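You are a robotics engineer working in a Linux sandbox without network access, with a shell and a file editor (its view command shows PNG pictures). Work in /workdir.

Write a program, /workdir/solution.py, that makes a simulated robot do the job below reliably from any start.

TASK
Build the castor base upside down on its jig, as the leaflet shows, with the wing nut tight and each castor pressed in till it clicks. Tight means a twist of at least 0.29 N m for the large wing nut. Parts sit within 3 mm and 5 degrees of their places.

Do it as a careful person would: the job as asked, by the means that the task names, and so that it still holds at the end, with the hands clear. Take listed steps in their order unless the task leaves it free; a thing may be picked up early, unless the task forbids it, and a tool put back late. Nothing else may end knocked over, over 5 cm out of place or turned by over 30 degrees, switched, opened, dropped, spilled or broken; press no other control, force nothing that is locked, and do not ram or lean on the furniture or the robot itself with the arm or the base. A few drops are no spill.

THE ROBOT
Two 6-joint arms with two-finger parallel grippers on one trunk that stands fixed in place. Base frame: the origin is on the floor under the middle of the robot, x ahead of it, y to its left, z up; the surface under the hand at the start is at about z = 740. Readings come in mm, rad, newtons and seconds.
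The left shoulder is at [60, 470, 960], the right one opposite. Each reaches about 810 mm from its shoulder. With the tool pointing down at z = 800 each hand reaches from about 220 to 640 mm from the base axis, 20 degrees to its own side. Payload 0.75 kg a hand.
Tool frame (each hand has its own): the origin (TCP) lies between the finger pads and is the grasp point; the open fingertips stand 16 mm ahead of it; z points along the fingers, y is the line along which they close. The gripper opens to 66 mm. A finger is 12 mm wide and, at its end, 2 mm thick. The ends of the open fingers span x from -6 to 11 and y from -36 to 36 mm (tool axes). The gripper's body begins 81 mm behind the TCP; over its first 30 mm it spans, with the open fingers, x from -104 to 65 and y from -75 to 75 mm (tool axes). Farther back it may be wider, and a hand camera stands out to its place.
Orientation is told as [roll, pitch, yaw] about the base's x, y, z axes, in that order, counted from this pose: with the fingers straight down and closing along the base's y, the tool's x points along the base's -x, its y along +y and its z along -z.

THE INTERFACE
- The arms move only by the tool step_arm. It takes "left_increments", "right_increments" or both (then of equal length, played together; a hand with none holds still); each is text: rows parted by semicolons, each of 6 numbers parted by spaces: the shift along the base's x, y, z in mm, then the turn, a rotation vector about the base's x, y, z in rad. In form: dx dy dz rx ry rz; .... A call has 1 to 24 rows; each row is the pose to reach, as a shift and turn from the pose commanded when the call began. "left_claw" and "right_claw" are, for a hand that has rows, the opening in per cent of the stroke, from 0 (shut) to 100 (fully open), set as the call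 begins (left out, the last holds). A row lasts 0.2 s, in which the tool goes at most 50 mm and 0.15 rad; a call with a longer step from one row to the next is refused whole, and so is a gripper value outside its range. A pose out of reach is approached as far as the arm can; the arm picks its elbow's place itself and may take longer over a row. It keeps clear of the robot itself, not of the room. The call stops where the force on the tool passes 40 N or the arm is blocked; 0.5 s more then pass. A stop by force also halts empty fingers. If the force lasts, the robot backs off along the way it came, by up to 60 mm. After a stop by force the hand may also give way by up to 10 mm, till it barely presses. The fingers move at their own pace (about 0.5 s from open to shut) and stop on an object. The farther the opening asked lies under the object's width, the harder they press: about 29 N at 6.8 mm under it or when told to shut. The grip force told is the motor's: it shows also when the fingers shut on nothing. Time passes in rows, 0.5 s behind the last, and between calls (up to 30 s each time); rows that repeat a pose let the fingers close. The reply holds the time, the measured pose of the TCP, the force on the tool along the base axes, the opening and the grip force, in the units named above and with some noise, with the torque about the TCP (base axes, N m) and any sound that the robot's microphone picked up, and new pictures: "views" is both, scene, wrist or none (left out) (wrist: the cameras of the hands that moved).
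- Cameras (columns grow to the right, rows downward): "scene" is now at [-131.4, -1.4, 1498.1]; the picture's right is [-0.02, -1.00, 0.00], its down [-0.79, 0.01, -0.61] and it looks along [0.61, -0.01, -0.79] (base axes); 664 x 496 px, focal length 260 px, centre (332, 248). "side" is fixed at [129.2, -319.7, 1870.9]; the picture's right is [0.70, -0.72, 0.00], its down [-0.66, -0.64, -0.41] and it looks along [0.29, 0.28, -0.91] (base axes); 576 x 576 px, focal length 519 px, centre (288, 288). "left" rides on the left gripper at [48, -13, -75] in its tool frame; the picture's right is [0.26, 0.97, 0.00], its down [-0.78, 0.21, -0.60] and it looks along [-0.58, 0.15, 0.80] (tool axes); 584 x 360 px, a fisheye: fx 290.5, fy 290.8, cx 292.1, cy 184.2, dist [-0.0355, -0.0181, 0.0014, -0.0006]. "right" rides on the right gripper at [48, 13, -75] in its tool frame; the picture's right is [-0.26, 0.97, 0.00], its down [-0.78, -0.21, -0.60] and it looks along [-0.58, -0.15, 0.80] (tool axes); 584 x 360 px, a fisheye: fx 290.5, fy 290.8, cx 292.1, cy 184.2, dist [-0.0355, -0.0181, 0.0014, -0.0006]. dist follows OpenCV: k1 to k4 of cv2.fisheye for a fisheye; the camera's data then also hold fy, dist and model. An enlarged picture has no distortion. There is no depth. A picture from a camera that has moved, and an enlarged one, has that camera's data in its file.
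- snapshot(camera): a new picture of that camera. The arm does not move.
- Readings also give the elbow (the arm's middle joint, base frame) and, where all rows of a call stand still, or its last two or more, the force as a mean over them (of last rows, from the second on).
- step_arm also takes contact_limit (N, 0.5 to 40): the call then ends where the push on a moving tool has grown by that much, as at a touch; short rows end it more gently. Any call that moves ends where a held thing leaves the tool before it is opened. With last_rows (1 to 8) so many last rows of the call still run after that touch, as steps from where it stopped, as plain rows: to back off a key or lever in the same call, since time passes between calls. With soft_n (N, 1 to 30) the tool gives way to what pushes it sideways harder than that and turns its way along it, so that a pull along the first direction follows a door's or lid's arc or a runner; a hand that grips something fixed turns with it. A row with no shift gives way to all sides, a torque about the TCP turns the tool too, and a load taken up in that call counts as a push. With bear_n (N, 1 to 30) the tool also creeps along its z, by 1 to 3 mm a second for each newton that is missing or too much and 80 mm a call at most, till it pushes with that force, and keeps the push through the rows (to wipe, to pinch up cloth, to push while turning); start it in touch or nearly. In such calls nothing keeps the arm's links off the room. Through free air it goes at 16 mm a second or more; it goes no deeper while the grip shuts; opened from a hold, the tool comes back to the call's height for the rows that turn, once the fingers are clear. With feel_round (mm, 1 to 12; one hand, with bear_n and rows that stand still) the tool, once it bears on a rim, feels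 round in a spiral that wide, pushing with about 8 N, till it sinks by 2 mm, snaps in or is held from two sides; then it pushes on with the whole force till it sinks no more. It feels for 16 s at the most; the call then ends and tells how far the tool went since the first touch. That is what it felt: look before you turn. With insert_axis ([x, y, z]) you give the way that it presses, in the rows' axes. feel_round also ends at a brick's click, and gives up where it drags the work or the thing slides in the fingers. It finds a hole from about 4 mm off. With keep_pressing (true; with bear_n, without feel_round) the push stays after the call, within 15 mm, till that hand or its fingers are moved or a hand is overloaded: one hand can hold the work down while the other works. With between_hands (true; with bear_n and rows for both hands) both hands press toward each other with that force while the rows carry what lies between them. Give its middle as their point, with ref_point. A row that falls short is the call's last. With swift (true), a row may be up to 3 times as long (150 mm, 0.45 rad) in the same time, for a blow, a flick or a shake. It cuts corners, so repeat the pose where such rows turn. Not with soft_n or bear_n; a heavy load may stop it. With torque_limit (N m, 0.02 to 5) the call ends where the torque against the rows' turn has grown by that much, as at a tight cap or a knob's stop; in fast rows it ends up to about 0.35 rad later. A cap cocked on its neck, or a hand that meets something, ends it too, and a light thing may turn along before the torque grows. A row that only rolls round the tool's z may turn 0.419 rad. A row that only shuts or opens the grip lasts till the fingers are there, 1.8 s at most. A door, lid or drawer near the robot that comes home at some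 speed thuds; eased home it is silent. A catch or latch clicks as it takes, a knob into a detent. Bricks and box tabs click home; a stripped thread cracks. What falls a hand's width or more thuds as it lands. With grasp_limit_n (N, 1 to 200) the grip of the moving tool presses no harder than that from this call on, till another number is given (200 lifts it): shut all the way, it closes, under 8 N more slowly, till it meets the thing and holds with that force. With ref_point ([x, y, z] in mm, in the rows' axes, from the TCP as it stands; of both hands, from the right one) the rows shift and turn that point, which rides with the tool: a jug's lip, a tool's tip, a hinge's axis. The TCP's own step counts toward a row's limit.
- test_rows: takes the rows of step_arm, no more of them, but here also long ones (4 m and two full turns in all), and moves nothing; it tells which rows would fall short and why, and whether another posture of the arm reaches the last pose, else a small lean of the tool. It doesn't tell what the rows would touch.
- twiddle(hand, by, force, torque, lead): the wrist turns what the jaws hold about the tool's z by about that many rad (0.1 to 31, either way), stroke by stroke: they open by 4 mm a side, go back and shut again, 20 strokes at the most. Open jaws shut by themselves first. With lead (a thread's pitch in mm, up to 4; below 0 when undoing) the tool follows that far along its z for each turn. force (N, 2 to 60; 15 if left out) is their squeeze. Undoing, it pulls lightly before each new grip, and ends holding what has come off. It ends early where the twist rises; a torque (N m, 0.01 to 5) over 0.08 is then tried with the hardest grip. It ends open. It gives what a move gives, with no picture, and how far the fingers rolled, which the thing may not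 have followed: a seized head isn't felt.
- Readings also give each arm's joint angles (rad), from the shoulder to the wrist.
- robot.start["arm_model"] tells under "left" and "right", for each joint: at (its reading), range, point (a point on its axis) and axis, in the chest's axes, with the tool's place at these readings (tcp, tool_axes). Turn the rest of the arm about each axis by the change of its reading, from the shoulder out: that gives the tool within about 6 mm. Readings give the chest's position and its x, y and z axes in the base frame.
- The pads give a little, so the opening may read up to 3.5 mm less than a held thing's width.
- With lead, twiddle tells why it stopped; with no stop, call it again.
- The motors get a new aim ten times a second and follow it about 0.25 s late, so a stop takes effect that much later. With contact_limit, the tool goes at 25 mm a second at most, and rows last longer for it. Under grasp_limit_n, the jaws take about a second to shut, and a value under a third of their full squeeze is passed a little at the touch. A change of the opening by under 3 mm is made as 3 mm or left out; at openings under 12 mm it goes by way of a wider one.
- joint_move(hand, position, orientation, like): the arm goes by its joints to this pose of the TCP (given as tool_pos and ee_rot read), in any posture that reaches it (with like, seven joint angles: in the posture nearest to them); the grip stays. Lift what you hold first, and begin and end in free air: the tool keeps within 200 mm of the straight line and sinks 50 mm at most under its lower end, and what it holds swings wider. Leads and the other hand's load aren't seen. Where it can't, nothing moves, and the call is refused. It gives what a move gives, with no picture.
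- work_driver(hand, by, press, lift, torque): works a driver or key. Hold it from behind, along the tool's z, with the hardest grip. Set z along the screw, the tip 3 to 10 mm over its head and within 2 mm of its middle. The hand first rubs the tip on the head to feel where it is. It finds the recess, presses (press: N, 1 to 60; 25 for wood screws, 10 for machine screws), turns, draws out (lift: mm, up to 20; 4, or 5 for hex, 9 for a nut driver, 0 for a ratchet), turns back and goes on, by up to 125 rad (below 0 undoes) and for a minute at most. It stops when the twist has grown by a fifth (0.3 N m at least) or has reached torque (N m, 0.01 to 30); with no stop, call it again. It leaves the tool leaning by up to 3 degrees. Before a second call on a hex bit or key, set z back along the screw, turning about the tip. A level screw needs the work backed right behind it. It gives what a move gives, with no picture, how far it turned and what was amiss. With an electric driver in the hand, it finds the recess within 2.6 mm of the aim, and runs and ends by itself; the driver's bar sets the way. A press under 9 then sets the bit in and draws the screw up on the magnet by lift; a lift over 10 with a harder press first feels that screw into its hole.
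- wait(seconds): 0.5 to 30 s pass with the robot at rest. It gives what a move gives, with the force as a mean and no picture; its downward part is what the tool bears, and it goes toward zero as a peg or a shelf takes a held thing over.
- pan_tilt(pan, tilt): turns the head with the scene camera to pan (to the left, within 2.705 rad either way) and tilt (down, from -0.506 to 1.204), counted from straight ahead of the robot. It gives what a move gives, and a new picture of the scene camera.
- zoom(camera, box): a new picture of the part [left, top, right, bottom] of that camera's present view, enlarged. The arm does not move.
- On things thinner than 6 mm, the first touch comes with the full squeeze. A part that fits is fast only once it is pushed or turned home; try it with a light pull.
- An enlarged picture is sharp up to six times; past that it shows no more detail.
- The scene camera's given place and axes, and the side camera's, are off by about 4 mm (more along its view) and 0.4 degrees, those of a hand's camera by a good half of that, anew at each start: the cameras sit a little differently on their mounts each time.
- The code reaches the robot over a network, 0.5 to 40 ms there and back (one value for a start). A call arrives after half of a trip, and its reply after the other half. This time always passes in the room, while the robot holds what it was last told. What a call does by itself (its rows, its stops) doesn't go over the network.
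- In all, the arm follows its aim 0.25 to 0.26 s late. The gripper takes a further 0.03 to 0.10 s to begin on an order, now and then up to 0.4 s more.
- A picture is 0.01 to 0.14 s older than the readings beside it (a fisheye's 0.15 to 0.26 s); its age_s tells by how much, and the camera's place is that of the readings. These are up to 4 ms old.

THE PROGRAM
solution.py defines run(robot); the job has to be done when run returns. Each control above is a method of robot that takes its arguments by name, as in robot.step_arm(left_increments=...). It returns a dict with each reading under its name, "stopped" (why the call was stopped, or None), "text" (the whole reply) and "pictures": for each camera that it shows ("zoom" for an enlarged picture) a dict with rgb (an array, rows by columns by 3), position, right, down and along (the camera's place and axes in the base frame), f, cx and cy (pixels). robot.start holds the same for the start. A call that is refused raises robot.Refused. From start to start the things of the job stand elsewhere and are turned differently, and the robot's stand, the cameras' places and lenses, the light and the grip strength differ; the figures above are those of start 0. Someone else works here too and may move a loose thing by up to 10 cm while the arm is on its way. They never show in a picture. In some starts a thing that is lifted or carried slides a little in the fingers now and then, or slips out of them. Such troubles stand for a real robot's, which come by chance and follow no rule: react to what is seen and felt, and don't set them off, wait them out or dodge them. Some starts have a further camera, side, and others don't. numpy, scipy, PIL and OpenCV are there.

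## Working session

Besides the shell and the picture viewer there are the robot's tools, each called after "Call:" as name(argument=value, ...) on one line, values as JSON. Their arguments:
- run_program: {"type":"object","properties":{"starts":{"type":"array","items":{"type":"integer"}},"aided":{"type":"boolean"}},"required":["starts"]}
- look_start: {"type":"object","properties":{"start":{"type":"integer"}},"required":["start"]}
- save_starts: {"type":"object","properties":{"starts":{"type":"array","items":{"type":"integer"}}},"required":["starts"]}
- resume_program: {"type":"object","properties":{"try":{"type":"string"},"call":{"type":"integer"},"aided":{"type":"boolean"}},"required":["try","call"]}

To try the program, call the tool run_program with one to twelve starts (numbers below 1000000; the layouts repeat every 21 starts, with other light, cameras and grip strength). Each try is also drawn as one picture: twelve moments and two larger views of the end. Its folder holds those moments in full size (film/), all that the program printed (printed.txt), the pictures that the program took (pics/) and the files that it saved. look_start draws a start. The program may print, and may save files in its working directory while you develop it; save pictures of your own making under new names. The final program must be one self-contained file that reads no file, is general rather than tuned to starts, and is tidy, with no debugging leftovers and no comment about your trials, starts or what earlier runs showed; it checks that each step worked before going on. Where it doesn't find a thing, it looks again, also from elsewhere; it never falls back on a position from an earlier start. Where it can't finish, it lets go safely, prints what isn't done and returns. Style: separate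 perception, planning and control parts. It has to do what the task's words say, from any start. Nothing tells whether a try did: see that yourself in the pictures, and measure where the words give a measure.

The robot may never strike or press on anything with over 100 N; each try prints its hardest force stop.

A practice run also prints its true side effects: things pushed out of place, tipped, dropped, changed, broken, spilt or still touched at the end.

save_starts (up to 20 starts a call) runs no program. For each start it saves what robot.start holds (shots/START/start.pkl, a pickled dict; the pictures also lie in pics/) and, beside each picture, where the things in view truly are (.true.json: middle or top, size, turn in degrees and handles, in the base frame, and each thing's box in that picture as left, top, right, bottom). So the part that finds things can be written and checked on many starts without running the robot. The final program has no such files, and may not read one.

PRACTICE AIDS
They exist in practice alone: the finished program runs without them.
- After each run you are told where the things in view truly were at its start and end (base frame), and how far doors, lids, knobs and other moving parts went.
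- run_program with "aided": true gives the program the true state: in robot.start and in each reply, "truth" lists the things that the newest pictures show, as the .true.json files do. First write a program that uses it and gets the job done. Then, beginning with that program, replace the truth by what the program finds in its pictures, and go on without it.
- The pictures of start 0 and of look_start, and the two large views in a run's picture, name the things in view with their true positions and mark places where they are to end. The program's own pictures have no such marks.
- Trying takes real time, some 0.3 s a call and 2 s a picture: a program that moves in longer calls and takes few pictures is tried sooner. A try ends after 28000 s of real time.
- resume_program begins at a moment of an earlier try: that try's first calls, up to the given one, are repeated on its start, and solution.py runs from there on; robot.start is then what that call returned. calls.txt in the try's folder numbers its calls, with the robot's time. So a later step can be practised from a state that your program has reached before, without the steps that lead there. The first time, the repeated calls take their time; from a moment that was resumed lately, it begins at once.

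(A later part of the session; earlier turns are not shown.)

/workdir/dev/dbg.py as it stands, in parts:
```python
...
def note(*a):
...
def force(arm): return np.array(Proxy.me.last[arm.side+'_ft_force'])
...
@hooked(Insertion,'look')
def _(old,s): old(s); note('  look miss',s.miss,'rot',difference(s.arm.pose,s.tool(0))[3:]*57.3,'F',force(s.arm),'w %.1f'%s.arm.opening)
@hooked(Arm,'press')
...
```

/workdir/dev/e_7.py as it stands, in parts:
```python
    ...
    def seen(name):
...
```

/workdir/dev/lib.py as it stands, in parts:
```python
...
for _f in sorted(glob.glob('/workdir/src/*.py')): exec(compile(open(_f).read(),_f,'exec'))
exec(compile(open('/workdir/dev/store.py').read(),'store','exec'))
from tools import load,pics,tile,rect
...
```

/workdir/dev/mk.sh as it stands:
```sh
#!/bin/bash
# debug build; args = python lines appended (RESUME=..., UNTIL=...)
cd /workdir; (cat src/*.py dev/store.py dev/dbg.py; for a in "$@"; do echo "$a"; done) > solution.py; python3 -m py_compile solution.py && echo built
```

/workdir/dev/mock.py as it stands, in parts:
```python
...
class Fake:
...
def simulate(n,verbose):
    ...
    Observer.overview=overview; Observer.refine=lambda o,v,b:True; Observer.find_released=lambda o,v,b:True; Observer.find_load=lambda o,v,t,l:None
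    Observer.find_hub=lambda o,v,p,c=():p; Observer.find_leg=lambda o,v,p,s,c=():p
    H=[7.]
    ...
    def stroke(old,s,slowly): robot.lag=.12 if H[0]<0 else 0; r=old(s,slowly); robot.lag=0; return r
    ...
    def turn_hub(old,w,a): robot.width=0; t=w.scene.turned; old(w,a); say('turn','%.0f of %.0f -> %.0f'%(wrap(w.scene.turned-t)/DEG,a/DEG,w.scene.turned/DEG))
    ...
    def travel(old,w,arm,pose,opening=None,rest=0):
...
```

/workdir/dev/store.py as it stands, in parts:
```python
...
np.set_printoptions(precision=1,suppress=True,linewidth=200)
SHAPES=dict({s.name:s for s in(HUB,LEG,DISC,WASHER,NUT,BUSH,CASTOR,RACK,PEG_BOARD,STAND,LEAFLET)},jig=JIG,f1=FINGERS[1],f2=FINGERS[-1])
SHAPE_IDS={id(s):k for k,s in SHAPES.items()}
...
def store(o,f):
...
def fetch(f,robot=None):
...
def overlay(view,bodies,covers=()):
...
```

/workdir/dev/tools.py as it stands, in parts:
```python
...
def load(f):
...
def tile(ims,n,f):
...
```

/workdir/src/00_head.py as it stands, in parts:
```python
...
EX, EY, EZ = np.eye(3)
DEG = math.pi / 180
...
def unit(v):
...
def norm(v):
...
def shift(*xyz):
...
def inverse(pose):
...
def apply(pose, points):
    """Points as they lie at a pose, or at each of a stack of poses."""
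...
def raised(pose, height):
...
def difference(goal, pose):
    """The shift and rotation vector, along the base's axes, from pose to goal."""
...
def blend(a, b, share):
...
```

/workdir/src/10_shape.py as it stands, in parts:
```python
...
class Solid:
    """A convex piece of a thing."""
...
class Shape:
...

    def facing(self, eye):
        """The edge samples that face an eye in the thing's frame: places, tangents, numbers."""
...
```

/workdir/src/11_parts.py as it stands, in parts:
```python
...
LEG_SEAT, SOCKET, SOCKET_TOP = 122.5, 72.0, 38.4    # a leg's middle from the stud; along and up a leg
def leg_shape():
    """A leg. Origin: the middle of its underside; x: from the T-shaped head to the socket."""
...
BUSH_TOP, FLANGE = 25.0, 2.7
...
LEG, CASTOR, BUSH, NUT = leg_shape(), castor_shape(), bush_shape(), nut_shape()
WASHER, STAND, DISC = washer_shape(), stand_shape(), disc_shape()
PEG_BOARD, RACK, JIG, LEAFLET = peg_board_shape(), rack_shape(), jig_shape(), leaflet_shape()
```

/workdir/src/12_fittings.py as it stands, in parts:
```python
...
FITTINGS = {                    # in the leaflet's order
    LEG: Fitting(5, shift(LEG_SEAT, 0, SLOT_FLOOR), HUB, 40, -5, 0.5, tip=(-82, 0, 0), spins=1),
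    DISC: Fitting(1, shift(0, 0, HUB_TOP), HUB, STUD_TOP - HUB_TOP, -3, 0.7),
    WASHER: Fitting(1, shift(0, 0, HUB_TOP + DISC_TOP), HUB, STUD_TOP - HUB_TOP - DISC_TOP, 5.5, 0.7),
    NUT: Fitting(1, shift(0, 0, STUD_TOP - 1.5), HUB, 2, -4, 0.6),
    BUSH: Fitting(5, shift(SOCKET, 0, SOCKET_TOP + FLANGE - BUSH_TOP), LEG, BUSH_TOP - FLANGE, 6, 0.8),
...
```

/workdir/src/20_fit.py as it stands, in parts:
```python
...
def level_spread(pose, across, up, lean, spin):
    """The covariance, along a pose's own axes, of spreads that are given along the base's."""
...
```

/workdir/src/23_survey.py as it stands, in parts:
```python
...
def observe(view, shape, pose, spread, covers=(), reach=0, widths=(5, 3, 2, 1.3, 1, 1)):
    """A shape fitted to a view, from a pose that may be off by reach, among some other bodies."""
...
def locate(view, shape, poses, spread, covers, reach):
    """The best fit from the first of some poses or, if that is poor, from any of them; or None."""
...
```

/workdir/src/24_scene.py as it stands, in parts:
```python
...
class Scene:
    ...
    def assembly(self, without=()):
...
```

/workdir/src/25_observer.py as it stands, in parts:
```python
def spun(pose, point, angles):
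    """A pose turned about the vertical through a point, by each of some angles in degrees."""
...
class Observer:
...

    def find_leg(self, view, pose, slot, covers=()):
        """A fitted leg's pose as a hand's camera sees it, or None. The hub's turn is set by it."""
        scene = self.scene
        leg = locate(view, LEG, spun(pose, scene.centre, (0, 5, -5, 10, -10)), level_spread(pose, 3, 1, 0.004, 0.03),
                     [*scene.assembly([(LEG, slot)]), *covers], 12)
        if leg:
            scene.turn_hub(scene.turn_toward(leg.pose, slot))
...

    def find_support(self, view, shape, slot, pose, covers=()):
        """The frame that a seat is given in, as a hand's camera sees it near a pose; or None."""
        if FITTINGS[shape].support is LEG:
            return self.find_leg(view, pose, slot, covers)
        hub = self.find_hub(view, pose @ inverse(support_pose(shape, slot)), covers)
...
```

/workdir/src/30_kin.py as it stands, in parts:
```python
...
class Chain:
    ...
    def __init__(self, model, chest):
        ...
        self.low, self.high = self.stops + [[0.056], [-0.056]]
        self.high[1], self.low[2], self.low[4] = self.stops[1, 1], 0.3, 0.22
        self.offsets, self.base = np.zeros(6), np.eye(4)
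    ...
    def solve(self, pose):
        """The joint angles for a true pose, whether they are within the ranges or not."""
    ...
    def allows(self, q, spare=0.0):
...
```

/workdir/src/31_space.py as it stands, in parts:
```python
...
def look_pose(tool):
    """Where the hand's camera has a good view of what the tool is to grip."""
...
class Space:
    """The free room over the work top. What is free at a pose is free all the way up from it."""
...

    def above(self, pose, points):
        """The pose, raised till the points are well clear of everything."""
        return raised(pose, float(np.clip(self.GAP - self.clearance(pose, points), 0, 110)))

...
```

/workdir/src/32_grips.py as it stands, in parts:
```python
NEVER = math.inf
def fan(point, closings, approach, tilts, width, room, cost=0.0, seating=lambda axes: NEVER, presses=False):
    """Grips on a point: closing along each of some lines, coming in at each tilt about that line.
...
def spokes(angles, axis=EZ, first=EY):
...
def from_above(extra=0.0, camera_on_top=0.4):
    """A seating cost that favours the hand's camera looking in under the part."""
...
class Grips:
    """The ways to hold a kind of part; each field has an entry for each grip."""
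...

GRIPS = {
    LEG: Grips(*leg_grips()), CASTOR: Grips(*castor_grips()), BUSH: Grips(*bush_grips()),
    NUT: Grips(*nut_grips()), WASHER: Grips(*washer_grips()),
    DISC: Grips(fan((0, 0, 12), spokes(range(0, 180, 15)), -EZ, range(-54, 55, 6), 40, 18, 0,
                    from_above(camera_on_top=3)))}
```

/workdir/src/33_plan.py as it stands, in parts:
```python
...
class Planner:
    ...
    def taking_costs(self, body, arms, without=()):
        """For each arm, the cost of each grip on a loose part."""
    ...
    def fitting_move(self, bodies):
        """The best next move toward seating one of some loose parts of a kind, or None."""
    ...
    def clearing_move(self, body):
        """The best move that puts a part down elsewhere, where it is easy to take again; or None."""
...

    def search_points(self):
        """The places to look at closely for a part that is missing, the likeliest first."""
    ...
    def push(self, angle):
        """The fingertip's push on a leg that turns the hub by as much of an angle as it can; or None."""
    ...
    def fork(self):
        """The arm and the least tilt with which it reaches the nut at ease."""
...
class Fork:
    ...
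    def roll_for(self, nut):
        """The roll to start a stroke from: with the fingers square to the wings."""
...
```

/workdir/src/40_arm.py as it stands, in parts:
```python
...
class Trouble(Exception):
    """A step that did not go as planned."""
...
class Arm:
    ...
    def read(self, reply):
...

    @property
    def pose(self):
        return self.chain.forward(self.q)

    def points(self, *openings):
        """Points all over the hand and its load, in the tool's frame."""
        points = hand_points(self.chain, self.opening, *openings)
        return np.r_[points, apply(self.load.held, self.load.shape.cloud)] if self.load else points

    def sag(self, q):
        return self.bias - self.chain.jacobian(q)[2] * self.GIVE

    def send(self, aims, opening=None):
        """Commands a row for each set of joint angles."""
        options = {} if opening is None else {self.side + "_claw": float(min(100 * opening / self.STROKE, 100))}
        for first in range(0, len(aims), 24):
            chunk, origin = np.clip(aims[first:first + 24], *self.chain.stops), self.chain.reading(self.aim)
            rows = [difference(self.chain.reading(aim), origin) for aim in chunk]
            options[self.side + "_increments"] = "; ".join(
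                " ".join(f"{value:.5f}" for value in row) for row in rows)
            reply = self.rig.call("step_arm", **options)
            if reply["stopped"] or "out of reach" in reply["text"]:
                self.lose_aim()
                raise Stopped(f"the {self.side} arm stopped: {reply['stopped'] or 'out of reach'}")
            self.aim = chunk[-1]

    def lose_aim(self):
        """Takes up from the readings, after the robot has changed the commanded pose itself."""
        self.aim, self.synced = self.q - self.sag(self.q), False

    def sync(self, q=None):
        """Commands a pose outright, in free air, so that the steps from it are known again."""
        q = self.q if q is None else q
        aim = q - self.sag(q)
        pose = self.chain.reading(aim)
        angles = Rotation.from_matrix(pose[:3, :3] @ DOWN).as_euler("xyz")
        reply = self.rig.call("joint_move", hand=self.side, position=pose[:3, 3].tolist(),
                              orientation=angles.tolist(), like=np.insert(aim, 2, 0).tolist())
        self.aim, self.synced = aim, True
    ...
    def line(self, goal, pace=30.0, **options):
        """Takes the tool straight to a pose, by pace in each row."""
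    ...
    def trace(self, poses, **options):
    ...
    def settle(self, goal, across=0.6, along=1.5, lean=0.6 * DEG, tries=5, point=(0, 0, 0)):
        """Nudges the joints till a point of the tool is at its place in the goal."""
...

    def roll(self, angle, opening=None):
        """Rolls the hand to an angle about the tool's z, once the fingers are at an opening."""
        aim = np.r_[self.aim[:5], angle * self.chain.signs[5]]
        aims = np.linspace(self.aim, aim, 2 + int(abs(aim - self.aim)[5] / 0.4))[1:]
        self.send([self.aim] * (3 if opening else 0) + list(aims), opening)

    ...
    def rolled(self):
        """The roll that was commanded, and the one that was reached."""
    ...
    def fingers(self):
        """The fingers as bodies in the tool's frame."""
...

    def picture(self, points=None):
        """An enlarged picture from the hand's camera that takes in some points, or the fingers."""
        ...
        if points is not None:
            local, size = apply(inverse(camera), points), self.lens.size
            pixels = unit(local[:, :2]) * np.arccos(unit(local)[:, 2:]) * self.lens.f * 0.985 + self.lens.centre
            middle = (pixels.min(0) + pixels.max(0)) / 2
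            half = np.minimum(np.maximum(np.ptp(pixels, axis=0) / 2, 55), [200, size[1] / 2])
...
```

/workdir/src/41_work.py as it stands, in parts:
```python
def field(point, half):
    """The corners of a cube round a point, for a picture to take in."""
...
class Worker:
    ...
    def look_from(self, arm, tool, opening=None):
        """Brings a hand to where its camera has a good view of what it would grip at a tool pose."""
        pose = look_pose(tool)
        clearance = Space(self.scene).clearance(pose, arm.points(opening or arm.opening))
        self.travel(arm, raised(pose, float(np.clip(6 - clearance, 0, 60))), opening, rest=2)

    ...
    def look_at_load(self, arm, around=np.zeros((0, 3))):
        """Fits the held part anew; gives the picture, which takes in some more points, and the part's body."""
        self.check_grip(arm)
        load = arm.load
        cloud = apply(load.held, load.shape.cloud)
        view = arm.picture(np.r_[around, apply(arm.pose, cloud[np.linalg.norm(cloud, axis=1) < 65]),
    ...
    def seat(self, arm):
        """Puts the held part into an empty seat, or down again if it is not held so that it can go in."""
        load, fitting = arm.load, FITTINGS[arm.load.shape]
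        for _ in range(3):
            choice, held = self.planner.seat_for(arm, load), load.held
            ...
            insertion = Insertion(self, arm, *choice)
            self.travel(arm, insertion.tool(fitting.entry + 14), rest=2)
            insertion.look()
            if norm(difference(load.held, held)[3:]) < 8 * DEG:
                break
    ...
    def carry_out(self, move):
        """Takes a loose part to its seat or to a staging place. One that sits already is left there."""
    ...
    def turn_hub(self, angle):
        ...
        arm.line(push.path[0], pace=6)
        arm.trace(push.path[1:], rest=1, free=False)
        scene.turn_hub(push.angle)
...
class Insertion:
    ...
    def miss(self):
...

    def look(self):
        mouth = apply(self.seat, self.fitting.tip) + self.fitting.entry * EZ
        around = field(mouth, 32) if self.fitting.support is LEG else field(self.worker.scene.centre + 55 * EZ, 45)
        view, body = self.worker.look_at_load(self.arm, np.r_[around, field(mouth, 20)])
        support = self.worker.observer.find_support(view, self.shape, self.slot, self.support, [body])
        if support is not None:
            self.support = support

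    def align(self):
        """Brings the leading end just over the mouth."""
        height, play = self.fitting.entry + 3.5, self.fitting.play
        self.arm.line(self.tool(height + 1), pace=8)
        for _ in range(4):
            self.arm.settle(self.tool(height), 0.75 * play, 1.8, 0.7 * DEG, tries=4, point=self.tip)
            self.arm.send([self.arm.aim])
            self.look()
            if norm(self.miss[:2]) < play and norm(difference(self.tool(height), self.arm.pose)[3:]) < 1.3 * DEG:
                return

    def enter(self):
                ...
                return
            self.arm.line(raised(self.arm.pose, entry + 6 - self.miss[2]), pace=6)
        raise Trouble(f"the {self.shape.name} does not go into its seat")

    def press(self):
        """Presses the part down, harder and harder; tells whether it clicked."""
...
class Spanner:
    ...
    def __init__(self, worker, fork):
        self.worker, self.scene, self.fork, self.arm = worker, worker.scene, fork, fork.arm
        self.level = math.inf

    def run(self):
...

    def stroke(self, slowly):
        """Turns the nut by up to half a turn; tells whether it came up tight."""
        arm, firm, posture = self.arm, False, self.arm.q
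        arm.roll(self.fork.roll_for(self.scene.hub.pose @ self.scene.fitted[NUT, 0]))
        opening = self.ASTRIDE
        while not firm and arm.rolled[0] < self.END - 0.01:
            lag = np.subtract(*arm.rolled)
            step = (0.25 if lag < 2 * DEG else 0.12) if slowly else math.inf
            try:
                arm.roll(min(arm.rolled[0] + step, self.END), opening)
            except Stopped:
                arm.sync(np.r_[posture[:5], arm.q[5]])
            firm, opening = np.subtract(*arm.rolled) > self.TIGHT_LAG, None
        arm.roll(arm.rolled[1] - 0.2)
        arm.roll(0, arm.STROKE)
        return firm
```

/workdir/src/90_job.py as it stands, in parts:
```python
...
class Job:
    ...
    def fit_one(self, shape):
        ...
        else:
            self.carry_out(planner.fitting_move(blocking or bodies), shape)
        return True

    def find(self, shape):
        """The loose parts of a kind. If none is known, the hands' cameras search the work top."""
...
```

```bash
cd /workdir; python3 - <<'E'
import re
def sub(f,a,b):
    s=open(f).read(); assert s.count(a)==1,(f,a,s.count(a)); open(f,'w').write(s.replace(a,b))
# leg with its bush
sub('src/10_shape.py','''    def facing(self, eye):''','''    def join(self, other, place):
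        """Takes in another shape that sits at a place on this one."""
        self.edges = np.vstack([self.edges, other.edges + np.r_[place, np.zeros(9)]])
        self.walls = np.vstack([self.walls, other.walls + np.r_[place, np.zeros(6)]])
        self.solids += [Solid(solid.points + place) for solid in other.solids]
        return self

    def facing(self, eye):''')
sub('src/11_parts.py','''WASHER, STAND, DISC = ''','''BUSHED_LEG = leg_shape().join(BUSH, np.array([SOCKET, 0, SOCKET_TOP + FLANGE - BUSH_TOP]))
WASHER, STAND, DISC = ''')
sub('dev/store.py','jig=JIG,','jig=JIG,bushed=BUSHED_LEG,')
sub('src/25_observer.py','''    def find_leg(self, view, pose, slot, covers=()):
        """A fitted leg's pose as a hand's camera sees it, or None. The hub's turn is set by it."""
        scene = self.scene
        leg = locate(view, LEG, spun(pose, scene.centre, (0, 5, -5, 10, -10)), level_spread(pose, 3, 1, 0.004, 0.03),
                     [*scene.assembly([(LEG, slot)]), *covers], 12)
''','''    def find_leg(self, view, pose, slot, covers=(), doubt=3.0):
        """A fitted leg's pose as a hand's camera sees it, or None. The hub's turn is set by it."""
        scene = self.scene
        leg = locate(view, BUSHED_LEG if (BUSH, slot) in scene.fitted else LEG,
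                     spun(pose, scene.centre, (0, 5, -5, 10, -10) if doubt > 2 else (0,)),
                     level_spread(pose, doubt, 1, 0.004, doubt / 100),
                     [*scene.assembly([(LEG, slot), (BUSH, slot)]), *covers], 4 * doubt)
''')
sub('src/25_observer.py','''    def find_support(self, view, shape, slot, pose, covers=()):
        """The frame that a seat is given in, as a hand's camera sees it near a pose; or None."""
        if FITTINGS[shape].support is LEG:
            return self.find_leg(view, pose, slot, covers)''','''    def find_support(self, view, shape, slot, pose, covers=(), doubt=3.0):
        """The frame that a seat is given in, as a hand's camera sees it near a pose; or None."""
        if FITTINGS[shape].support is LEG:
            return self.find_leg(view, pose, slot, covers, doubt)''')
# insertion
sub('src/41_work.py','''            self.travel(arm, insertion.tool(fitting.entry + 14), rest=2)
            insertion.look()
''','''            insertion.sight()
''')
sub('src/41_work.py','''        load, fitting = arm.load, FITTINGS[arm.load.shape]
''','''        load = arm.load
''')
sub('src/41_work.py','''    def look(self):
        mouth = apply(self.seat, self.fitting.tip) + self.fitting.entry * EZ
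        around = field(mouth, 32) if self.fitting.support is LEG else field(self.worker.scene.centre + 55 * EZ, 45)
        view, body = self.worker.look_at_load(self.arm, np.r_[around, field(mouth, 20)])
        support = self.worker.observer.find_support(view, self.shape, self.slot, self.support, [body])
        if support is not None:
            self.support = support

    def align(self):
        """Brings the leading end just over the mouth."""
        height, play = self.fitting.entry + 3.5, self.fitting.play
        self.arm.line(self.tool(height + 1), pace=8)
        for _ in range(4):
            self.arm.settle(self.tool(height), 0.75 * play, 1.8, 0.7 * DEG, tries=4, point=self.tip)
            self.arm.send([self.arm.aim])
            self.look()
''','''    @property
    def mouth(self):
        return apply(self.seat, self.fitting.tip) + self.fitting.entry * EZ

    def look(self, doubt=3.0):
        """Fits the part and its seat anew; tells whether the seat was seen."""
        on_leg = self.fitting.support is LEG
        around = field(self.mouth, 32) if on_leg else field(self.worker.scene.centre + 55 * EZ, 45)
        view, body = self.worker.look_at_load(self.arm, np.r_[around, field(self.mouth, 20)])
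        support = self.worker.observer.find_support(view, self.shape, self.slot, self.support, [body], doubt)
        if support is not None:
            self.support = support
        return support is not None

    def sight(self):
        """Finds the seat from over it, or from farther back if it is not well in the picture there."""
        arm, space, over = self.arm, Space(self.worker.scene), self.tool(self.fitting.entry + 14)
        back = unit((over @ arm.mount)[:3, 2] * [-1, -1, 0])
        poses = [over] + [space.above(shift(back * distance) @ over, arm.points(), 5) for distance in (35, 70, 105)]
        poses = [pose for pose in poses if arm.chain.allows(arm.chain.solve(pose), -0.02)]
        poses.sort(key=lambda pose: -min(arm.margin(pose, self.mouth), 35))
        for pose in poses[:3]:
            self.worker.travel(arm, pose, rest=2)
            if self.look():
                return
        raise Trouble(f"the seat of the {self.shape.name} is not to be seen")

    def align(self):
        """Brings the leading end just over the mouth."""
        height, play = self.fitting.entry + 3.5, self.fitting.play
        if norm(self.miss[:2]) > 25:
            self.worker.travel(self.arm, self.tool(height + 10))
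        self.arm.line(self.tool(height + 1), pace=8)
        for _ in range(4):
            self.arm.settle(self.tool(height), 0.75 * play, 1.8, 0.7 * DEG, tries=4, point=self.tip)
            self.arm.send([self.arm.aim])
            self.look(doubt=1.0)
''')
sub('src/41_work.py','''            self.look()
            self.offset = np.zeros(3)
''','''            seen = self.look()
            self.offset = np.zeros(3)
''')
sub('src/41_work.py','''entry + 6 - self.miss[2]), pace=6)
''','''entry + 6 - self.miss[2]), pace=6)
            if not seen:
                self.sight()
''')
sub('src/31_space.py','''    def above(self, pose, points):
        """The pose, raised till the points are well clear of everything."""
        return raised(pose, float(np.clip(self.GAP - self.clearance(pose, points), 0, 110)))''','''    def above(self, pose, points, gap=GAP):
        """The pose, raised till the points are clear of everything by a gap."""
        return raised(pose, float(np.clip(gap - self.clearance(pose, points), 0, 110)))''')
sub('src/41_work.py','''        pose = look_pose(tool)
        clearance = Space(self.scene).clearance(pose, arm.points(opening or arm.opening))
        self.travel(arm, raised(pose, float(np.clip(6 - clearance, 0, 60))), opening, rest=2)''','''        pose = Space(self.scene).above(look_pose(tool), arm.points(opening or arm.opening), 6)
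        self.travel(arm, pose, opening, rest=2)''')
sub('src/40_arm.py','''    def picture(self, points=None):''','''    def pixels(self, tool, points):
        """Where some points lie in the wide picture of the hand's camera, with the tool at a pose."""
        local = apply(inverse(tool @ self.mount), points)
        return unit(local[..., :2]) * np.arccos(unit(local)[..., 2:]) * self.lens.f * 0.985 + self.lens.centre

    def margin(self, tool, point):
        """How many pixels inside that picture a point lies."""
        pixel = self.pixels(tool, point)
        return min(*pixel, *(self.lens.size - pixel))

    def picture(self, points=None):''')
sub('src/40_arm.py','''            local, size = apply(inverse(camera), points), self.lens.size
            pixels = unit(local[:, :2]) * np.arccos(unit(local)[:, 2:]) * self.lens.f * 0.985 + self.lens.centre
''','''            pixels, size = self.pixels(self.pose, points), self.lens.size
''')
# spanner
sub('src/40_arm.py','''    def roll(self, angle, opening=None):
        """Rolls the hand to an angle about the tool's z, once the fingers are at an opening."""
        aim = np.r_[self.aim[:5], angle * self.chain.signs[5]]
        aims = np.linspace(self.aim, aim, 2 + int(abs(aim - self.aim)[5] / 0.4))[1:]
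        self.send([self.aim] * (3 if opening else 0) + list(aims), opening)''','''    def roll(self, angle, opening=None, pause=0):
        """Rolls the hand to an angle about the tool's z, after a pause of so many rows for the fingers."""
        aim = np.r_[self.aim[:5], angle * self.chain.signs[5]]
        aims = np.linspace(self.aim, aim, 2 + int(abs(aim - self.aim)[5] / 0.4))[1:]
        self.send([self.aim] * pause + list(aims), opening)''')
s=open('src/41_work.py').read(); i=s.index('    def stroke(self, slowly):')
open('src/41_work.py','w').write(s[:i]+'''    def stroke(self, slowly):
        """Turns the nut by up to half a turn; tells whether it came up tight."""
        arm, firm, self.posture = self.arm, False, self.arm.q
        self.roll(self.fork.roll_for(self.scene.hub.pose @ self.scene.fitted[NUT, 0]))
        for count in range(60):
            lag = np.subtract(*arm.rolled)
            step = (0.25 if lag < 2 * DEG else 0.12) if slowly else math.inf
            self.roll(min(arm.rolled[0] + step, self.END), *(() if count else (self.ASTRIDE, 3)))
            firm = np.subtract(*arm.rolled) > self.TIGHT_LAG
            if firm or arm.rolled[0] > self.END - 0.01:
                break
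        self.roll(arm.rolled[1] - 0.2, arm.STROKE)
        self.roll(0, arm.STROKE, 1)
        return firm

    def roll(self, angle, opening=None, pause=0):
        """Rolls the hand. The robot stops where a wing slips off a finger, which does no harm."""
        try:
            self.arm.roll(angle, opening, pause)
        except Stopped:
            self.arm.sync(np.r_[self.posture[:5], self.arm.q[5]])
''')
sub('src/41_work.py','''        self.level = math.inf
''','''        self.level, self.posture = math.inf, fork.arm.q
''')
# hub push eased
sub('src/41_work.py','''        arm.trace(push.path[1:], rest=1, free=False)''','''        easing = [blend(*push.path[-2:], share) for share in (0.4, 0.68, 0.87, 1)]     # or the hub coasts on
        arm.trace([*push.path[1:-1], *easing], rest=1, free=False)''')
# freeing turn
sub('src/33_plan.py','''    def search_points(self):''','''    def freeing_turn(self, bodies):
        """One of some parts, and the turn of the hub that takes the legs out of the way to it; or None."""
        scene, options = self.scene, []
        for angle in np.array([18, -18, 36, -36]) * DEG:
            if self.push(angle):
                scene.turn_hub(angle)
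                options += [(min(costs.min() for costs in self.taking_costs(body, self.arms).values()) + abs(angle),
                             body, angle) for body in bodies]
                scene.turn_hub(-angle)
        options = [option for option in options if option[0] < NEVER]
        return min(options, key=lambda option: option[0])[1:] if options else None

    def search_points(self):''')
sub('src/90_job.py','''        else:
            self.carry_out(planner.fitting_move(blocking or bodies), shape)
        return True
''','''        else:
            self.carry_out(planner.fitting_move(blocking or bodies) or self.uncover(blocking or bodies), shape)
        return True

    def uncover(self, bodies):
        """Turns the legs out of the way to one of some parts; gives a move that takes it, or None."""
        choice = self.planner.freeing_turn(bodies)
        if choice is None:
            return None
        body, angle = choice
        self.worker.turn_hub(angle)
        return self.planner.fitting_move([body]) or self.planner.clearing_move(body)
''')
sub('src/32_grips.py','''    DISC: Grips(fan((0, 0, 12), spokes(range(0, 180, 15)), -EZ, range(-54, 55, 6), 40, 18, 0,
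                    from_above(camera_on_top=3)))}''','''    DISC: Grips(*disc_grips())}''')
sub('src/32_grips.py','''GRIPS = {''','''def disc_grips():
    for step, tilts in ((15, range(-42, 43, 6)), (5, (-54, -51, -48, 48, 51, 54))):
        yield fan((0, 0, 12), spokes(range(0, 180, step)), -EZ, tilts, 40, 18, 0, from_above(camera_on_top=3))


GRIPS = {''')
sub('src/30_kin.py','0.3, 0.22','0.3, 0.17')
sub('dev/mock.py','Observer.find_leg=lambda o,v,p,s,c=():p','Observer.find_leg=lambda o,v,p,s,c=(),d=0:p')
sub('dev/dbg.py','''def _(old,s): old(s); note('  look miss',s.miss,'rot',difference(s.arm.pose,s.tool(0))[3:]*57.3,'F',force(s.arm),'w %.1f'%s.arm.opening)''','''def _(old,s,*a,**k): r=old(s,*a,**k); note('  look miss',s.miss,'rot',difference(s.arm.pose,s.tool(0))[3:]*57.3,'F',force(s.arm),'w %.1f'%s.arm.opening,'m %.0f'%s.arm.margin(s.arm.pose,s.mouth)); return r''')
E
time dev/all.sh 0 2 5 16 7 9
```

```text
0 ok t 708 cpu 36 calls 416 pics 124 stage 5 turns 7
2 ok t 758 cpu 33 calls 425 pics 124 stage 5 turns 7
5 ok t 792 cpu 29 calls 435 pics 124 stage 4 turns 10
16 ok t 863 cpu 51 calls 482 pics 137 stage 9 turns 8
7 ok t 747 cpu 28 calls 420 pics 120 stage 4 turns 6
9 ok t 782 cpu 36 calls 453 pics 130 stage 7 turns 7
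real	1m55.831s
user	3m26.923s
sys	0m5.673s
```

```bash
cd /workdir; cat > dev/c1.py <<'E'
from lib import *
ims=[]
for n in (822,826,828,845,850,886,893,898,950,954,959,1083,1090):
    o,v,a=fetch('/workdir/runs/026_start2/o/%04d_find_support.pkl'%n)
    shape,slot,pose,covers=a
    r=o.find_support(v,*a)
    if r is None: print(n,None); continue
    b=observe(v,BUSHED_LEG,r,level_spread(r,1,1,.004,.01),[*o.scene.assembly([(LEG,slot),(BUSH,slot)]),*covers])
    m=[SOCKET,0,41]
    del o.scene.fitted[BUSH,slot]; r2=o.find_support(v,*a)
    print(n,'s%.2f n%d'%(b.support,b.seen),apply(r,m)-apply(pose,m),None if r2 is None else apply(r2,m)-apply(pose,m))
    if n in(822,828,850,893,954,1090): ims.append(cv2.resize(overlay(v,[b],covers),None,fx=.7,fy=.7))
tile(ims,3,'a.png')
E
cd dev; OMP_NUM_THREADS=1 python3 c1.py
```

```text
822 s0.70 n134 [-1.453  1.543 -0.413] [-1.488  1.925 -0.437]
826 s0.72 n183 [0.003 0.289 0.379] [-0.01   0.007  0.034]
828 s0.72 n231 [-0.089  0.593  0.043] [-0.225  0.247 -0.009]
845 s0.76 n389 [11.845  2.422  0.954] [10.989  2.871  1.393]
850 s0.74 n342 [-0.155 -0.894  0.635] [-0.043 -0.487  0.257]
886 s0.74 n161 [ 6.263  8.412 -0.156] None
893 s0.62 n147 [ 0.497 -0.474  0.678] [ 0.419 -0.662  0.364]
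898 s0.56 n170 [1.074 0.733 0.016] [ 0.674  0.746 -0.262]
950 None
954 s0.68 n170 [-0.311 -0.116 -0.01 ] [-0.073 -0.124 -0.274]
959 s0.69 n201 [-0.104  0.232 -0.794] [ 0.031 -0.369 -1.067]
1083 s0.65 n199 [1.916 0.51  1.156] [2.052 0.396 0.965]
1090 s0.69 n234 [-0.095  0.152  0.542] [0.049 0.067 0.436]
```

View /workdir/viz/a.png

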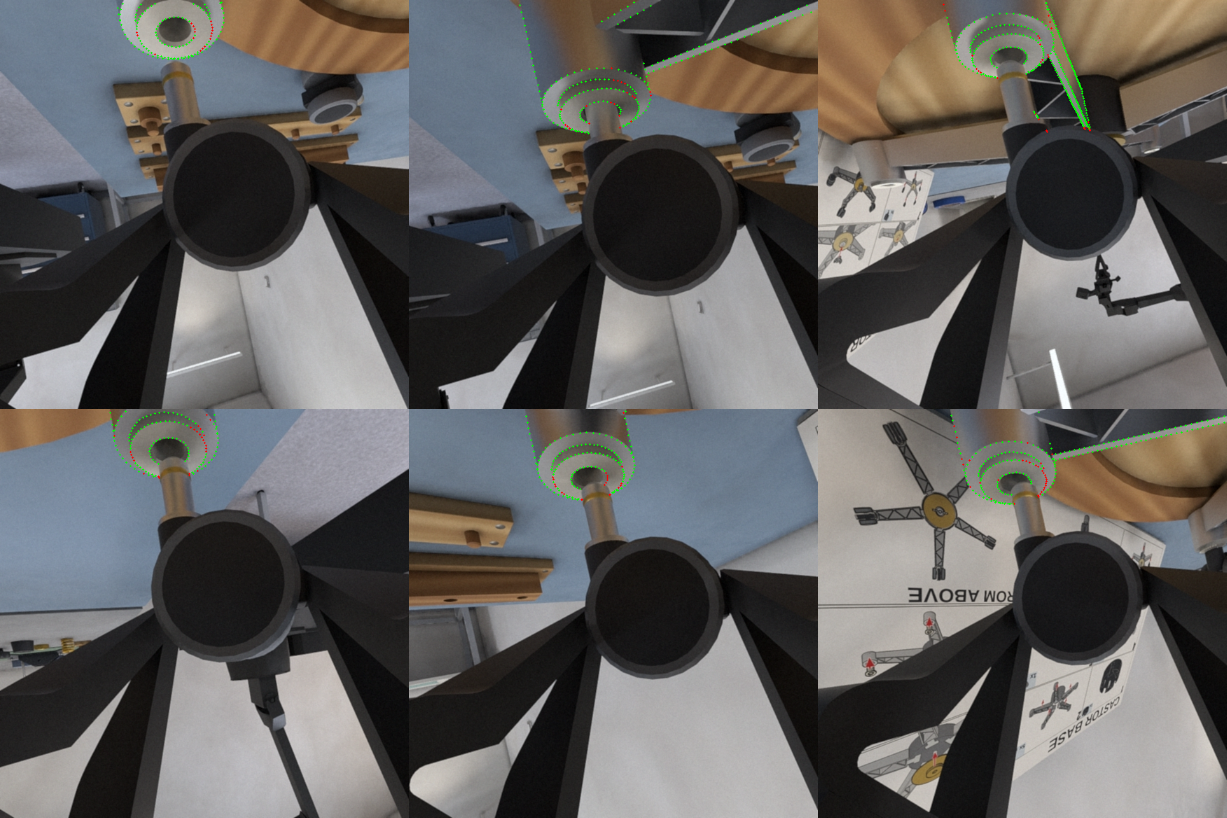

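```bash
cd /workdir; dev/mk.sh "Job.TROUBLES=6"
```

```text
built
```

Call:
run_program(starts=[21,26,37,28])

```text
start 21: the program ran to its end; ended at 1166 s after 1138 calls; force stops 0; side effects: none; picture: runs/029_start21/film.png
truly, at the start (base frame, mm): stool leg middle [405.0, 237.0, 760.0], turned 5.0 degrees; castor bush middle [279.0, -311.0, 752.0], turned 180.0 degrees; stool leg middle [338.0, 379.0, 760.0], turned -111.0 degrees; castor bush middle [358.0, -165.0, 752.0], turned -89.0 degrees; stool leg middle [452.0, 390.0, 760.0], turned 89.0 degrees; castor bush middle [290.0, -134.0, 750.0], turned -36.0 degrees; stool leg middle [514.0, 373.0, 760.0], turned 90.0 degrees; castor bush middle [597.0, -15.0, 764.0], turned 129.0 degrees; stool leg middle [646.0, 360.0, 760.0], turned -109.0 degrees; castor bush middle [484.0, -227.0, 752.0], turned 160.0 degrees; clamp disc middle [670.0, -269.0, 748.0], turned -97.0 degrees; clamp washer middle [330.0, -250.0, 763.0], turned -90.0 degrees; stool castor middle [293.0, -167.0, 761.0], turned 28.0 degrees; stool castor middle [663.0, -341.0, 761.0], turned -1.0 degrees; stool castor middle [448.0, -515.0, 761.0], turned 132.0 degrees; stool castor middle [536.0, -255.0, 761.0], turned 74.0 degrees
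truly, at the end (base frame, mm): stool leg middle [381.0, 41.0, 782.0], turned 167.0 degrees; castor bush middle [410.0, -157.0, 790.0], turned -153.0 degrees; stool leg middle [489.0, 137.0, 782.0], turned 95.0 degrees; castor bush middle [630.0, -131.0, 790.0], turned 11.0 degrees; stool leg middle [443.0, -93.0, 782.0], turned -118.0 degrees; castor bush middle [310.0, 57.0, 790.0], turned 139.0 degrees; stool leg middle [583.0, -77.0, 782.0], turned -49.0 degrees; castor bush middle [680.0, 93.0, 790.0], turned 143.0 degrees; stool leg middle [613.0, 64.0, 782.0], turned 23.0 degrees; castor bush middle [483.0, 210.0, 790.0], turned 10.0 degrees; clamp disc middle [501.0, 14.0, 810.0], turned 131.0 degrees; clamp washer middle [501.0, 15.0, 819.0], turned -60.0 degrees; stool castor middle [683.0, -299.0, 761.0], turned -120.0 degrees; stool castor middle [738.0, -458.0, 761.0], turned -60.0 degrees; stool castor middle [448.0, -515.0, 761.0], turned 132.0 degrees; stool castor middle [536.0, -255.0, 761.0], turned 74.0 degrees
Trying again: the bush does not go into its seat.
Trying again: the bush does not go into its seat.
Trying again: no way was found to take the bush.
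Trying again: no way was found to take the bush.
Trying again: no way was found to take the bush.
Trying again: no way was found to take the bush.
Not done: 1 x bush not fitted; 5 x castor not fitted.

start 26: the program ran to its end; ended at 418 s after 373 calls; force stops 2, the hardest at 40 N; side effects: sb disc is still touched; picture: runs/029_start26/film.png
truly, at the start (base frame, mm): stool leg middle [348.0, 243.0, 760.0], turned -99.0 degrees; castor bush middle [356.0, -135.0, 752.0], turned -81.0 degrees; stool leg middle [433.0, 397.0, 760.0], turned 85.0 degrees; castor bush middle [315.0, -353.0, 752.0], turned 121.0 degrees; stool leg middle [508.0, 337.0, 760.0], turned 84.0 degrees; castor bush middle [712.0, -389.0, 752.0], turned -27.0 degrees; stool leg middle [709.0, 304.0, 760.0], turned 98.0 degrees; castor bush middle [310.0, -206.0, 752.0], turned -169.0 degrees; stool leg middle [617.0, 354.0, 760.0], turned -86.0 degrees; castor bush middle [472.0, -330.0, 764.0], turned 97.0 degrees; clamp disc middle [764.0, -290.0, 748.0], turned 16.0 degrees; clamp washer middle [380.0, -250.0, 763.0], turned -90.0 degrees; stool castor middle [643.0, -243.0, 761.0], turned 4.0 degrees; stool castor middle [322.0, -445.0, 761.0], turned 145.0 degrees; stool castor middle [629.0, -486.0, 761.0], turned 84.0 degrees; stool castor middle [435.0, -489.0, 761.0], turned -73.0 degrees
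truly, at the end (base frame, mm): stool leg middle [520.0, -105.0, 782.0], turned -105.0 degrees; castor bush middle [356.0, -135.0, 752.0], turned -81.0 degrees; stool leg middle [654.0, -51.0, 782.0], turned -33.0 degrees; castor bush middle [315.0, -353.0, 752.0], turned 121.0 degrees; stool leg middle [644.0, 93.0, 782.0], turned 39.0 degrees; castor bush middle [712.0, -389.0, 752.0], turned -27.0 degrees; stool leg middle [503.0, 127.0, 782.0], turned 113.0 degrees; castor bush middle [310.0, -206.0, 752.0], turned -169.0 degrees; stool leg middle [428.0, 1.0, 782.0], turned -173.0 degrees; castor bush middle [472.0, -330.0, 764.0], turned 97.0 degrees; clamp disc middle [611.0, -260.0, 763.0], turned 20.0 degrees; clamp washer middle [380.0, -250.0, 763.0], turned -90.0 degrees; stool castor middle [552.0, -261.0, 761.0], turned -41.0 degrees; stool castor middle [322.0, -445.0, 761.0], turned 145.0 degrees; stool castor middle [629.0, -486.0, 761.0], turned 84.0 degrees; stool castor middle [435.0, -489.0, 761.0], turned -73.0 degrees
Trying again: the left arm stopped: stopped in row 4 (left hand): the held thing left the tool; the commanded pose is now the measured one.
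Trying again: the left arm stopped: stopped in row 4 (left hand): the held thing left the tool; the commanded pose is now the measured one.
Trying again: the right arm stopped: stopped in row 6 (right hand): the force on the tool passed its limit at 40 N (the readings are from after the stop); the commanded pose is now the measured one.
Trying again: there is no free place for the clamp disc.
Trying again: there is no free place for the clamp disc.
Trying again: the right arm stopped: stopped in row 2 (right hand): the force on the tool passed its limit at 40 N (the readings are from after the stop); the commanded pose is now the measured one.
Not done: 1 x clamp disc not fitted; 1 x washer not fitted; 1 x wing nut not fitted; 5 x bush not fitted; 5 x castor not fitted; wing nut not tight.

start 37: the program ran to its end; ended at 1437 s after 1243 calls; force stops 0; side effects: none; picture: runs/029_start37/film.png
truly, at the start (base frame, mm): stool leg middle [313.0, 422.0, 760.0], turned 100.0 degrees; castor bush middle [459.0, -182.0, 764.0], turned 56.0 degrees; stool leg middle [383.0, 312.0, 760.0], turned -90.0 degrees; castor bush middle [576.0, -537.0, 752.0], turned 102.0 degrees; stool leg middle [444.0, 342.0, 760.0], turned 92.0 degrees; castor bush middle [372.0, -60.0, 764.0], turned 139.0 degrees; stool leg middle [505.0, 363.0, 760.0], turned 87.0 degrees; castor bush middle [557.0, -153.0, 764.0], turned 140.0 degrees; stool leg middle [670.0, 282.0, 760.0], turned 73.0 degrees; castor bush middle [637.0, -244.0, 752.0], turned 46.0 degrees; clamp disc middle [678.0, -375.0, 748.0], turned 143.0 degrees; clamp washer middle [330.0, -300.0, 763.0], turned -90.0 degrees; stool castor middle [298.0, -206.0, 761.0], turned 58.0 degrees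; stool castor middle [291.0, -344.0, 761.0], turned -33.0 degrees; stool castor middle [420.0, -303.0, 761.0], turned -17.0 degrees; stool castor middle [630.0, -390.0, 751.0], turned -106.0 degrees
truly, at the end (base frame, mm): stool leg middle [543.0, -149.0, 782.0], turned -69.0 degrees; castor bush middle [551.0, 154.0, 790.0], turned 125.0 degrees; stool leg middle [623.0, -29.0, 782.0], turned 3.0 degrees; castor bush middle [695.0, -25.0, 790.0], turned -119.0 degrees; stool leg middle [533.0, 84.0, 782.0], turned 75.0 degrees; castor bush middle [348.0, -157.0, 790.0], turned 39.0 degrees; stool leg middle [401.0, 37.0, 782.0], turned 144.0 degrees; castor bush middle [569.0, -217.0, 790.0], turned -9.0 degrees; stool leg middle [404.0, -111.0, 782.0], turned -141.0 degrees; castor bush middle [343.0, 80.0, 790.0], turned -174.0 degrees; clamp disc middle [500.0, -35.0, 810.0], turned -65.0 degrees; clamp washer middle [500.0, -34.0, 819.0], turned -147.0 degrees; stool castor middle [579.0, -206.0, 810.0], turned 49.0 degrees; stool castor middle [332.0, 71.0, 810.0], turned -140.0 degrees; stool castor middle [361.0, -151.0, 810.0], turned 22.0 degrees; stool castor middle [566.0, 154.0, 810.0], turned -1.0 degrees
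Trying again: the right arm stopped: stopped in row 2 (right hand): the held thing left the tool; the commanded pose is now the measured one.
The castor base is built.

start 28: the program ran to its end; ended at 1856 s after 1706 calls; force stops 0; side effects: none; picture: runs/029_start28/film.png
truly, at the start (base frame, mm): stool leg middle [293.0, 348.0, 760.0], turned 82.0 degrees; castor bush middle [585.0, -293.0, 752.0], turned 19.0 degrees; stool leg middle [387.0, 215.0, 760.0], turned 90.0 degrees; castor bush middle [274.0, -472.0, 752.0], turned 134.0 degrees; stool leg middle [460.0, 234.0, 760.0], turned 91.0 degrees; castor bush middle [266.0, -179.0, 752.0], turned 130.0 degrees; stool leg middle [514.0, 273.0, 760.0], turned 90.0 degrees; castor bush middle [510.0, -242.0, 764.0], turned 53.0 degrees; stool leg middle [665.0, 255.0, 760.0], turned 52.0 degrees; castor bush middle [341.0, -577.0, 752.0], turned -103.0 degrees; clamp disc middle [725.0, -479.0, 748.0], turned 72.0 degrees; clamp washer middle [330.0, -350.0, 763.0], turned -90.0 degrees; stool castor middle [590.0, -407.0, 761.0], turned 17.0 degrees; stool castor middle [507.0, -365.0, 761.0], turned -57.0 degrees; stool castor middle [767.0, -427.0, 761.0], turned 153.0 degrees; stool castor middle [715.0, -530.0, 761.0], turned -44.0 degrees
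truly, at the end (base frame, mm): stool leg middle [535.0, 33.0, 782.0], turned 75.0 degrees; castor bush middle [344.0, 32.0, 790.0], turned 22.0 degrees; stool leg middle [402.0, -12.0, 782.0], turned 143.0 degrees; castor bush middle [348.0, -205.0, 790.0], turned 179.0 degrees; stool leg middle [623.0, -81.0, 782.0], turned 3.0 degrees; castor bush middle [568.0, -268.0, 790.0], turned -121.0 degrees; stool leg middle [542.0, -200.0, 782.0], turned -69.0 degrees; castor bush middle [696.0, -77.0, 790.0], turned -57.0 degrees; stool leg middle [404.0, -160.0, 782.0], turned -141.0 degrees; castor bush middle [554.0, 103.0, 790.0], turned 135.0 degrees; clamp disc middle [500.0, -85.0, 810.0], turned -138.0 degrees; clamp washer middle [501.0, -84.0, 819.0], turned 169.0 degrees; stool castor middle [688.0, -66.0, 810.0], turned 122.0 degrees; stool castor middle [551.0, 89.0, 810.0], turned -103.0 degrees; stool castor middle [336.0, 21.0, 810.0], turned -126.0 degrees; stool castor middle [579.0, -260.0, 810.0], turned 34.0 degrees
Trying again: the leg does not go into its seat.
Trying again: the leg does not go into its seat.
Trying again: the leg does not go into its seat.
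Trying again: the left arm stopped: stopped in row 14 (left hand): the held thing left the tool; the commanded pose is now the measured one.
The castor base is built.
```

```bash
cd /workdir; grep -v "find_load\|look miss\|find_support\|refine\|find_released\|seated_slot None\|stroke\|find_nut\|  press\|] cal" runs/029_start26/notes.txt | cut -c1-260 | tail -n +8
```

```text
[86 96s]     find_leg leg  s0.81 n431 d[ 1.7 -7.9  0.6 -0.1 -0.2  4.5]  cpu 0.2
[86 96s]   turned 60.5 -> 60.9
[86 96s] MOVE left leg [434.4 393.9 761. ] cost 0.1 
[92 106s]   grasp 13 tilt 7 q [ 0.26  0.47  1.96  0.17  0.72 -1.51] miss [ 0.1  0.6  0.1 -0.2  0.2 -0.3] width 34.0 of 34.6 F [0.6 0.4 0.6]
[101 115s]   release [468.7 101.9 762.4] off [ 0.3 -0.2 -0.1 -0.3 -0.2  0. ] tilt 7 q [ 0.73  0.99  0.85 -0.    1.2  -0.08] F [-4.7  4.   8.3]
[105 119s]     seated_slot hub  s0.80 n585 d[-0.2 -0.4  0.5  0.1  0.   0.1] 1 cpu 0.0
[105 119s] FITTED leg 1
[105 119s] TURN 108
[113 137s]     find_leg leg  s0.81 n496 d[ 9.   1.6  1.1  0.1 -0.1  5.1]  cpu 0.2
[113 137s]   turned 84.2 -> 143.9
[113 137s] MOVE left leg [618.9 348.5 761.1] cost 0.1 
[123 152s]   grasp 13 tilt 7 q [ 0.17  1.    0.9  -0.14  1.29  1.88] miss [-0.8  0.1  0.2 -0.2 -0.1  0.1] width 34.0 of 34.6 F [0.2 0.1 2.2]
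[124 154s] STOP stopped in row 4 (left hand): the held thing left the tool; the commanded pose is now the measured one
[124 154s] TROUBLE Stopped the left arm stopped: stopped in row 4 (left hand): the held thing left the tool; the commanded pose is now the measured one ['fit_one', 'carry_out', '_', 'carry_out', 'lift', 'trace', 'follow', 'send']
[140 160s] overview cpu 2.7 turned 142.3 fitted 2 missing {} loose [('leg', 348, 240, 762), ('leg', 711, 297, 761), ('clam', 761, -299, 748), ('cast', 322, -444, 759), ('cast', 634, -495, 759), ('cast', 423, -498, 760), ('cast', 500, -249, 759), ('cast', 643, 
[140 160s] MOVE left leg [347.6 239.8 761.5] cost 0.1 
[147 172s]   grasp 13 tilt 8 q [ 0.62  0.42  2.05 -0.19  0.76  2.18] miss [-0.9  0.1 -0.8 -0.5 -0.5  0.2] width 34.0 of 34.6 F [-1.6  0.8  0.7]
[171 194s]   release [452.9  86.1 762.3] off [-0.5 -0.5  0.1 -0.2 -0.1  0.2] tilt 7 q [ 0.77  0.98  0.87 -0.04  1.19  0.15] F [-2.9  2.8  7.6]
[175 197s]     seated_slot hub  s0.78 n573 d[ 0.2  0.1  0.  -0.1 -0.1  0.3] 0 cpu 0.1
[175 197s] FITTED leg 0
[175 197s] TURN 96
[184 216s]     find_leg leg  s0.81 n488 d[ 9.2  0.7  1.   0.2 -0.2  4.7]  cpu 0.2
[184 216s]   turned 72.2 -> -145.1
[184 216s] MOVE left leg [618.  350.6 760.9] cost 0.7 
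[191 227s]   grasp 35 tilt 7 q [ 0.21  1.03  0.87 -0.14  1.3   1.91] miss [ 1.1 -0.2  3.1 -0.1 -0.2 -0.1] width 32.1 of 32.6 F [ 3.7 -1.5  6.9]
[254 276s]   release [455.5  87.5 762.7] off [-0.1  0.1 -0.1 -0.1 -0.   0.1] tilt 5 q [ 0.76  1.11  0.62 -0.01  1.51  0.1 ] F [-8.   8.   0.8]
[258 280s]     seated_slot hub  s0.78 n606 d[-0.4  0.2 -0.3 -0.1  0.3 -0.3] 4 cpu 0.1
[258 280s] FITTED leg 4
[258 280s] TURN 42
[265 289s]     find_leg leg  s0.81 n439 d[-0.3 -7.5  0.5 -0.2 -0.1  4. ]  cpu 0.2
[265 289s]   turned 45.7 -> -101.6
[265 289s] MOVE left leg [710.7 297.5 760.7] cost 6.0 staging
[274 302s]   grasp 94 tilt 30 q [0.02 1.08 0.82 0.48 0.97 2.05] miss [-1.3 -0.2 -2.9 -0.1 -0.2  0.3] width 33.5 of 33.9 F [ 4.7 -0.1  2.3]
[280 313s]   release [476. 368. 740.] off [ 2.6 -1.1  0.7 -0.4 -0.6 -0. ] tilt 29 q [ 0.48  1.    0.99 -0.23  1.64 -0.33] F [-2.5  1.   6.8]
[284 317s] MOVE left leg [478.6 367.1 760.9] cost 0.2 
[289 327s]   grasp 15 tilt 14 q [ 0.25  0.59  1.75 -0.3   0.94  2.22] miss [ 0.3 -0.3  1.9 -0.2  0.2 -0.2] width 34.0 of 34.6 F [ 1.5 -0.9  6. ]
[290 329s] STOP stopped in row 4 (left hand): the held thing left the tool; the commanded pose is now the measured one
[290 329s] TROUBLE Stopped the left arm stopped: stopped in row 4 (left hand): the held thing left the tool; the commanded pose is now the measured one ['fit_one', 'carry_out', '_', 'carry_out', 'lift', 'trace', 'follow', 'send']
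[306 335s] overview cpu 2.9 turned -103.9 fitted 4 missing {} loose [('clam', 761, -299, 748), ('cast', 322, -444, 759), ('cast', 634, -495, 759), ('cast', 423, -498, 760), ('cast', 500, -249, 759), ('cast', 643, -258, 759), ('wash', 377, -255, 763), ('bush', 
[306 335s] MOVE left leg [475.2 369.1 761.2] cost 0.6 
[314 348s]   grasp 35 tilt 7 q [ 0.24  0.57  1.76 -0.16  0.88  2.1 ] miss [-0.3 -0.2 -0.7  0.1  0.1  0.4] width 32.1 of 32.6 F [-2.6  0.6 -0.7]
[346 375s]   release [502.9 123.1 762.6] off [ 0.6  0.5 -0.1  0.1 -0.1 -0.1] tilt 4 q [ 0.67  0.97  0.89  0.02  1.25 -0.49] F [-2.5  2.8 11.9]
[350 380s]     seated_slot hub  s0.79 n569 d[-1.8  1.1 -0.1  0.2  0.5 -0.4] 3 cpu 0.1
[350 380s] FITTED leg 3
[350 380s] MOVE right clamp disc [ 761.2 -298.8  747.7] cost 3.9 
[359 394s]   grasp 424 tilt 47 q [ 0.17  1.17  0.81  0.66  0.41 -0.74] miss [-0.7  0.1 -2.5  0.7 -0.6  0. ] width 38.3 of 40.0 F [-6.5 -1.1  1.3]
[361 397s] STOP stopped in row 6 (right hand): the force on the tool passed its limit at 40 N (the readings are from after the stop); the commanded pose is now the measured one
[361 397s] TROUBLE Stopped the right arm stopped: stopped in row 6 (right hand): the force on the tool passed its limit at 40 N (the readings are from after the stop); the commanded pose is now the measured one ['fit_one', 'carry_out', '_', 'carry_out', 'seat'
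[365 400s] TROUBLE Trouble there is no free place for the clamp disc ['recover', 'put_down']
[366 404s] TROUBLE Trouble there is no free place for the clamp disc ['recover', 'put_down']
[367 407s] STOP stopped in row 2 (right hand): the force on the tool passed its limit at 40 N (the readings are from after the stop); the commanded pose is now the measured one
[367 407s] TROUBLE Stopped the right arm stopped: stopped in row 2 (right hand): the force on the tool passed its limit at 40 N (the readings are from after the stop); the commanded pose is now the measured one ['recover', 'follow', 'send']
[370 413s] STOP stopped in row 2 (right hand): the arm was blocked; the commanded pose is now the measured one
[373 418s] STOP stopped in row 5 (right hand): the arm was blocked; the commanded pose is now the measured one
[373 418s] END
```

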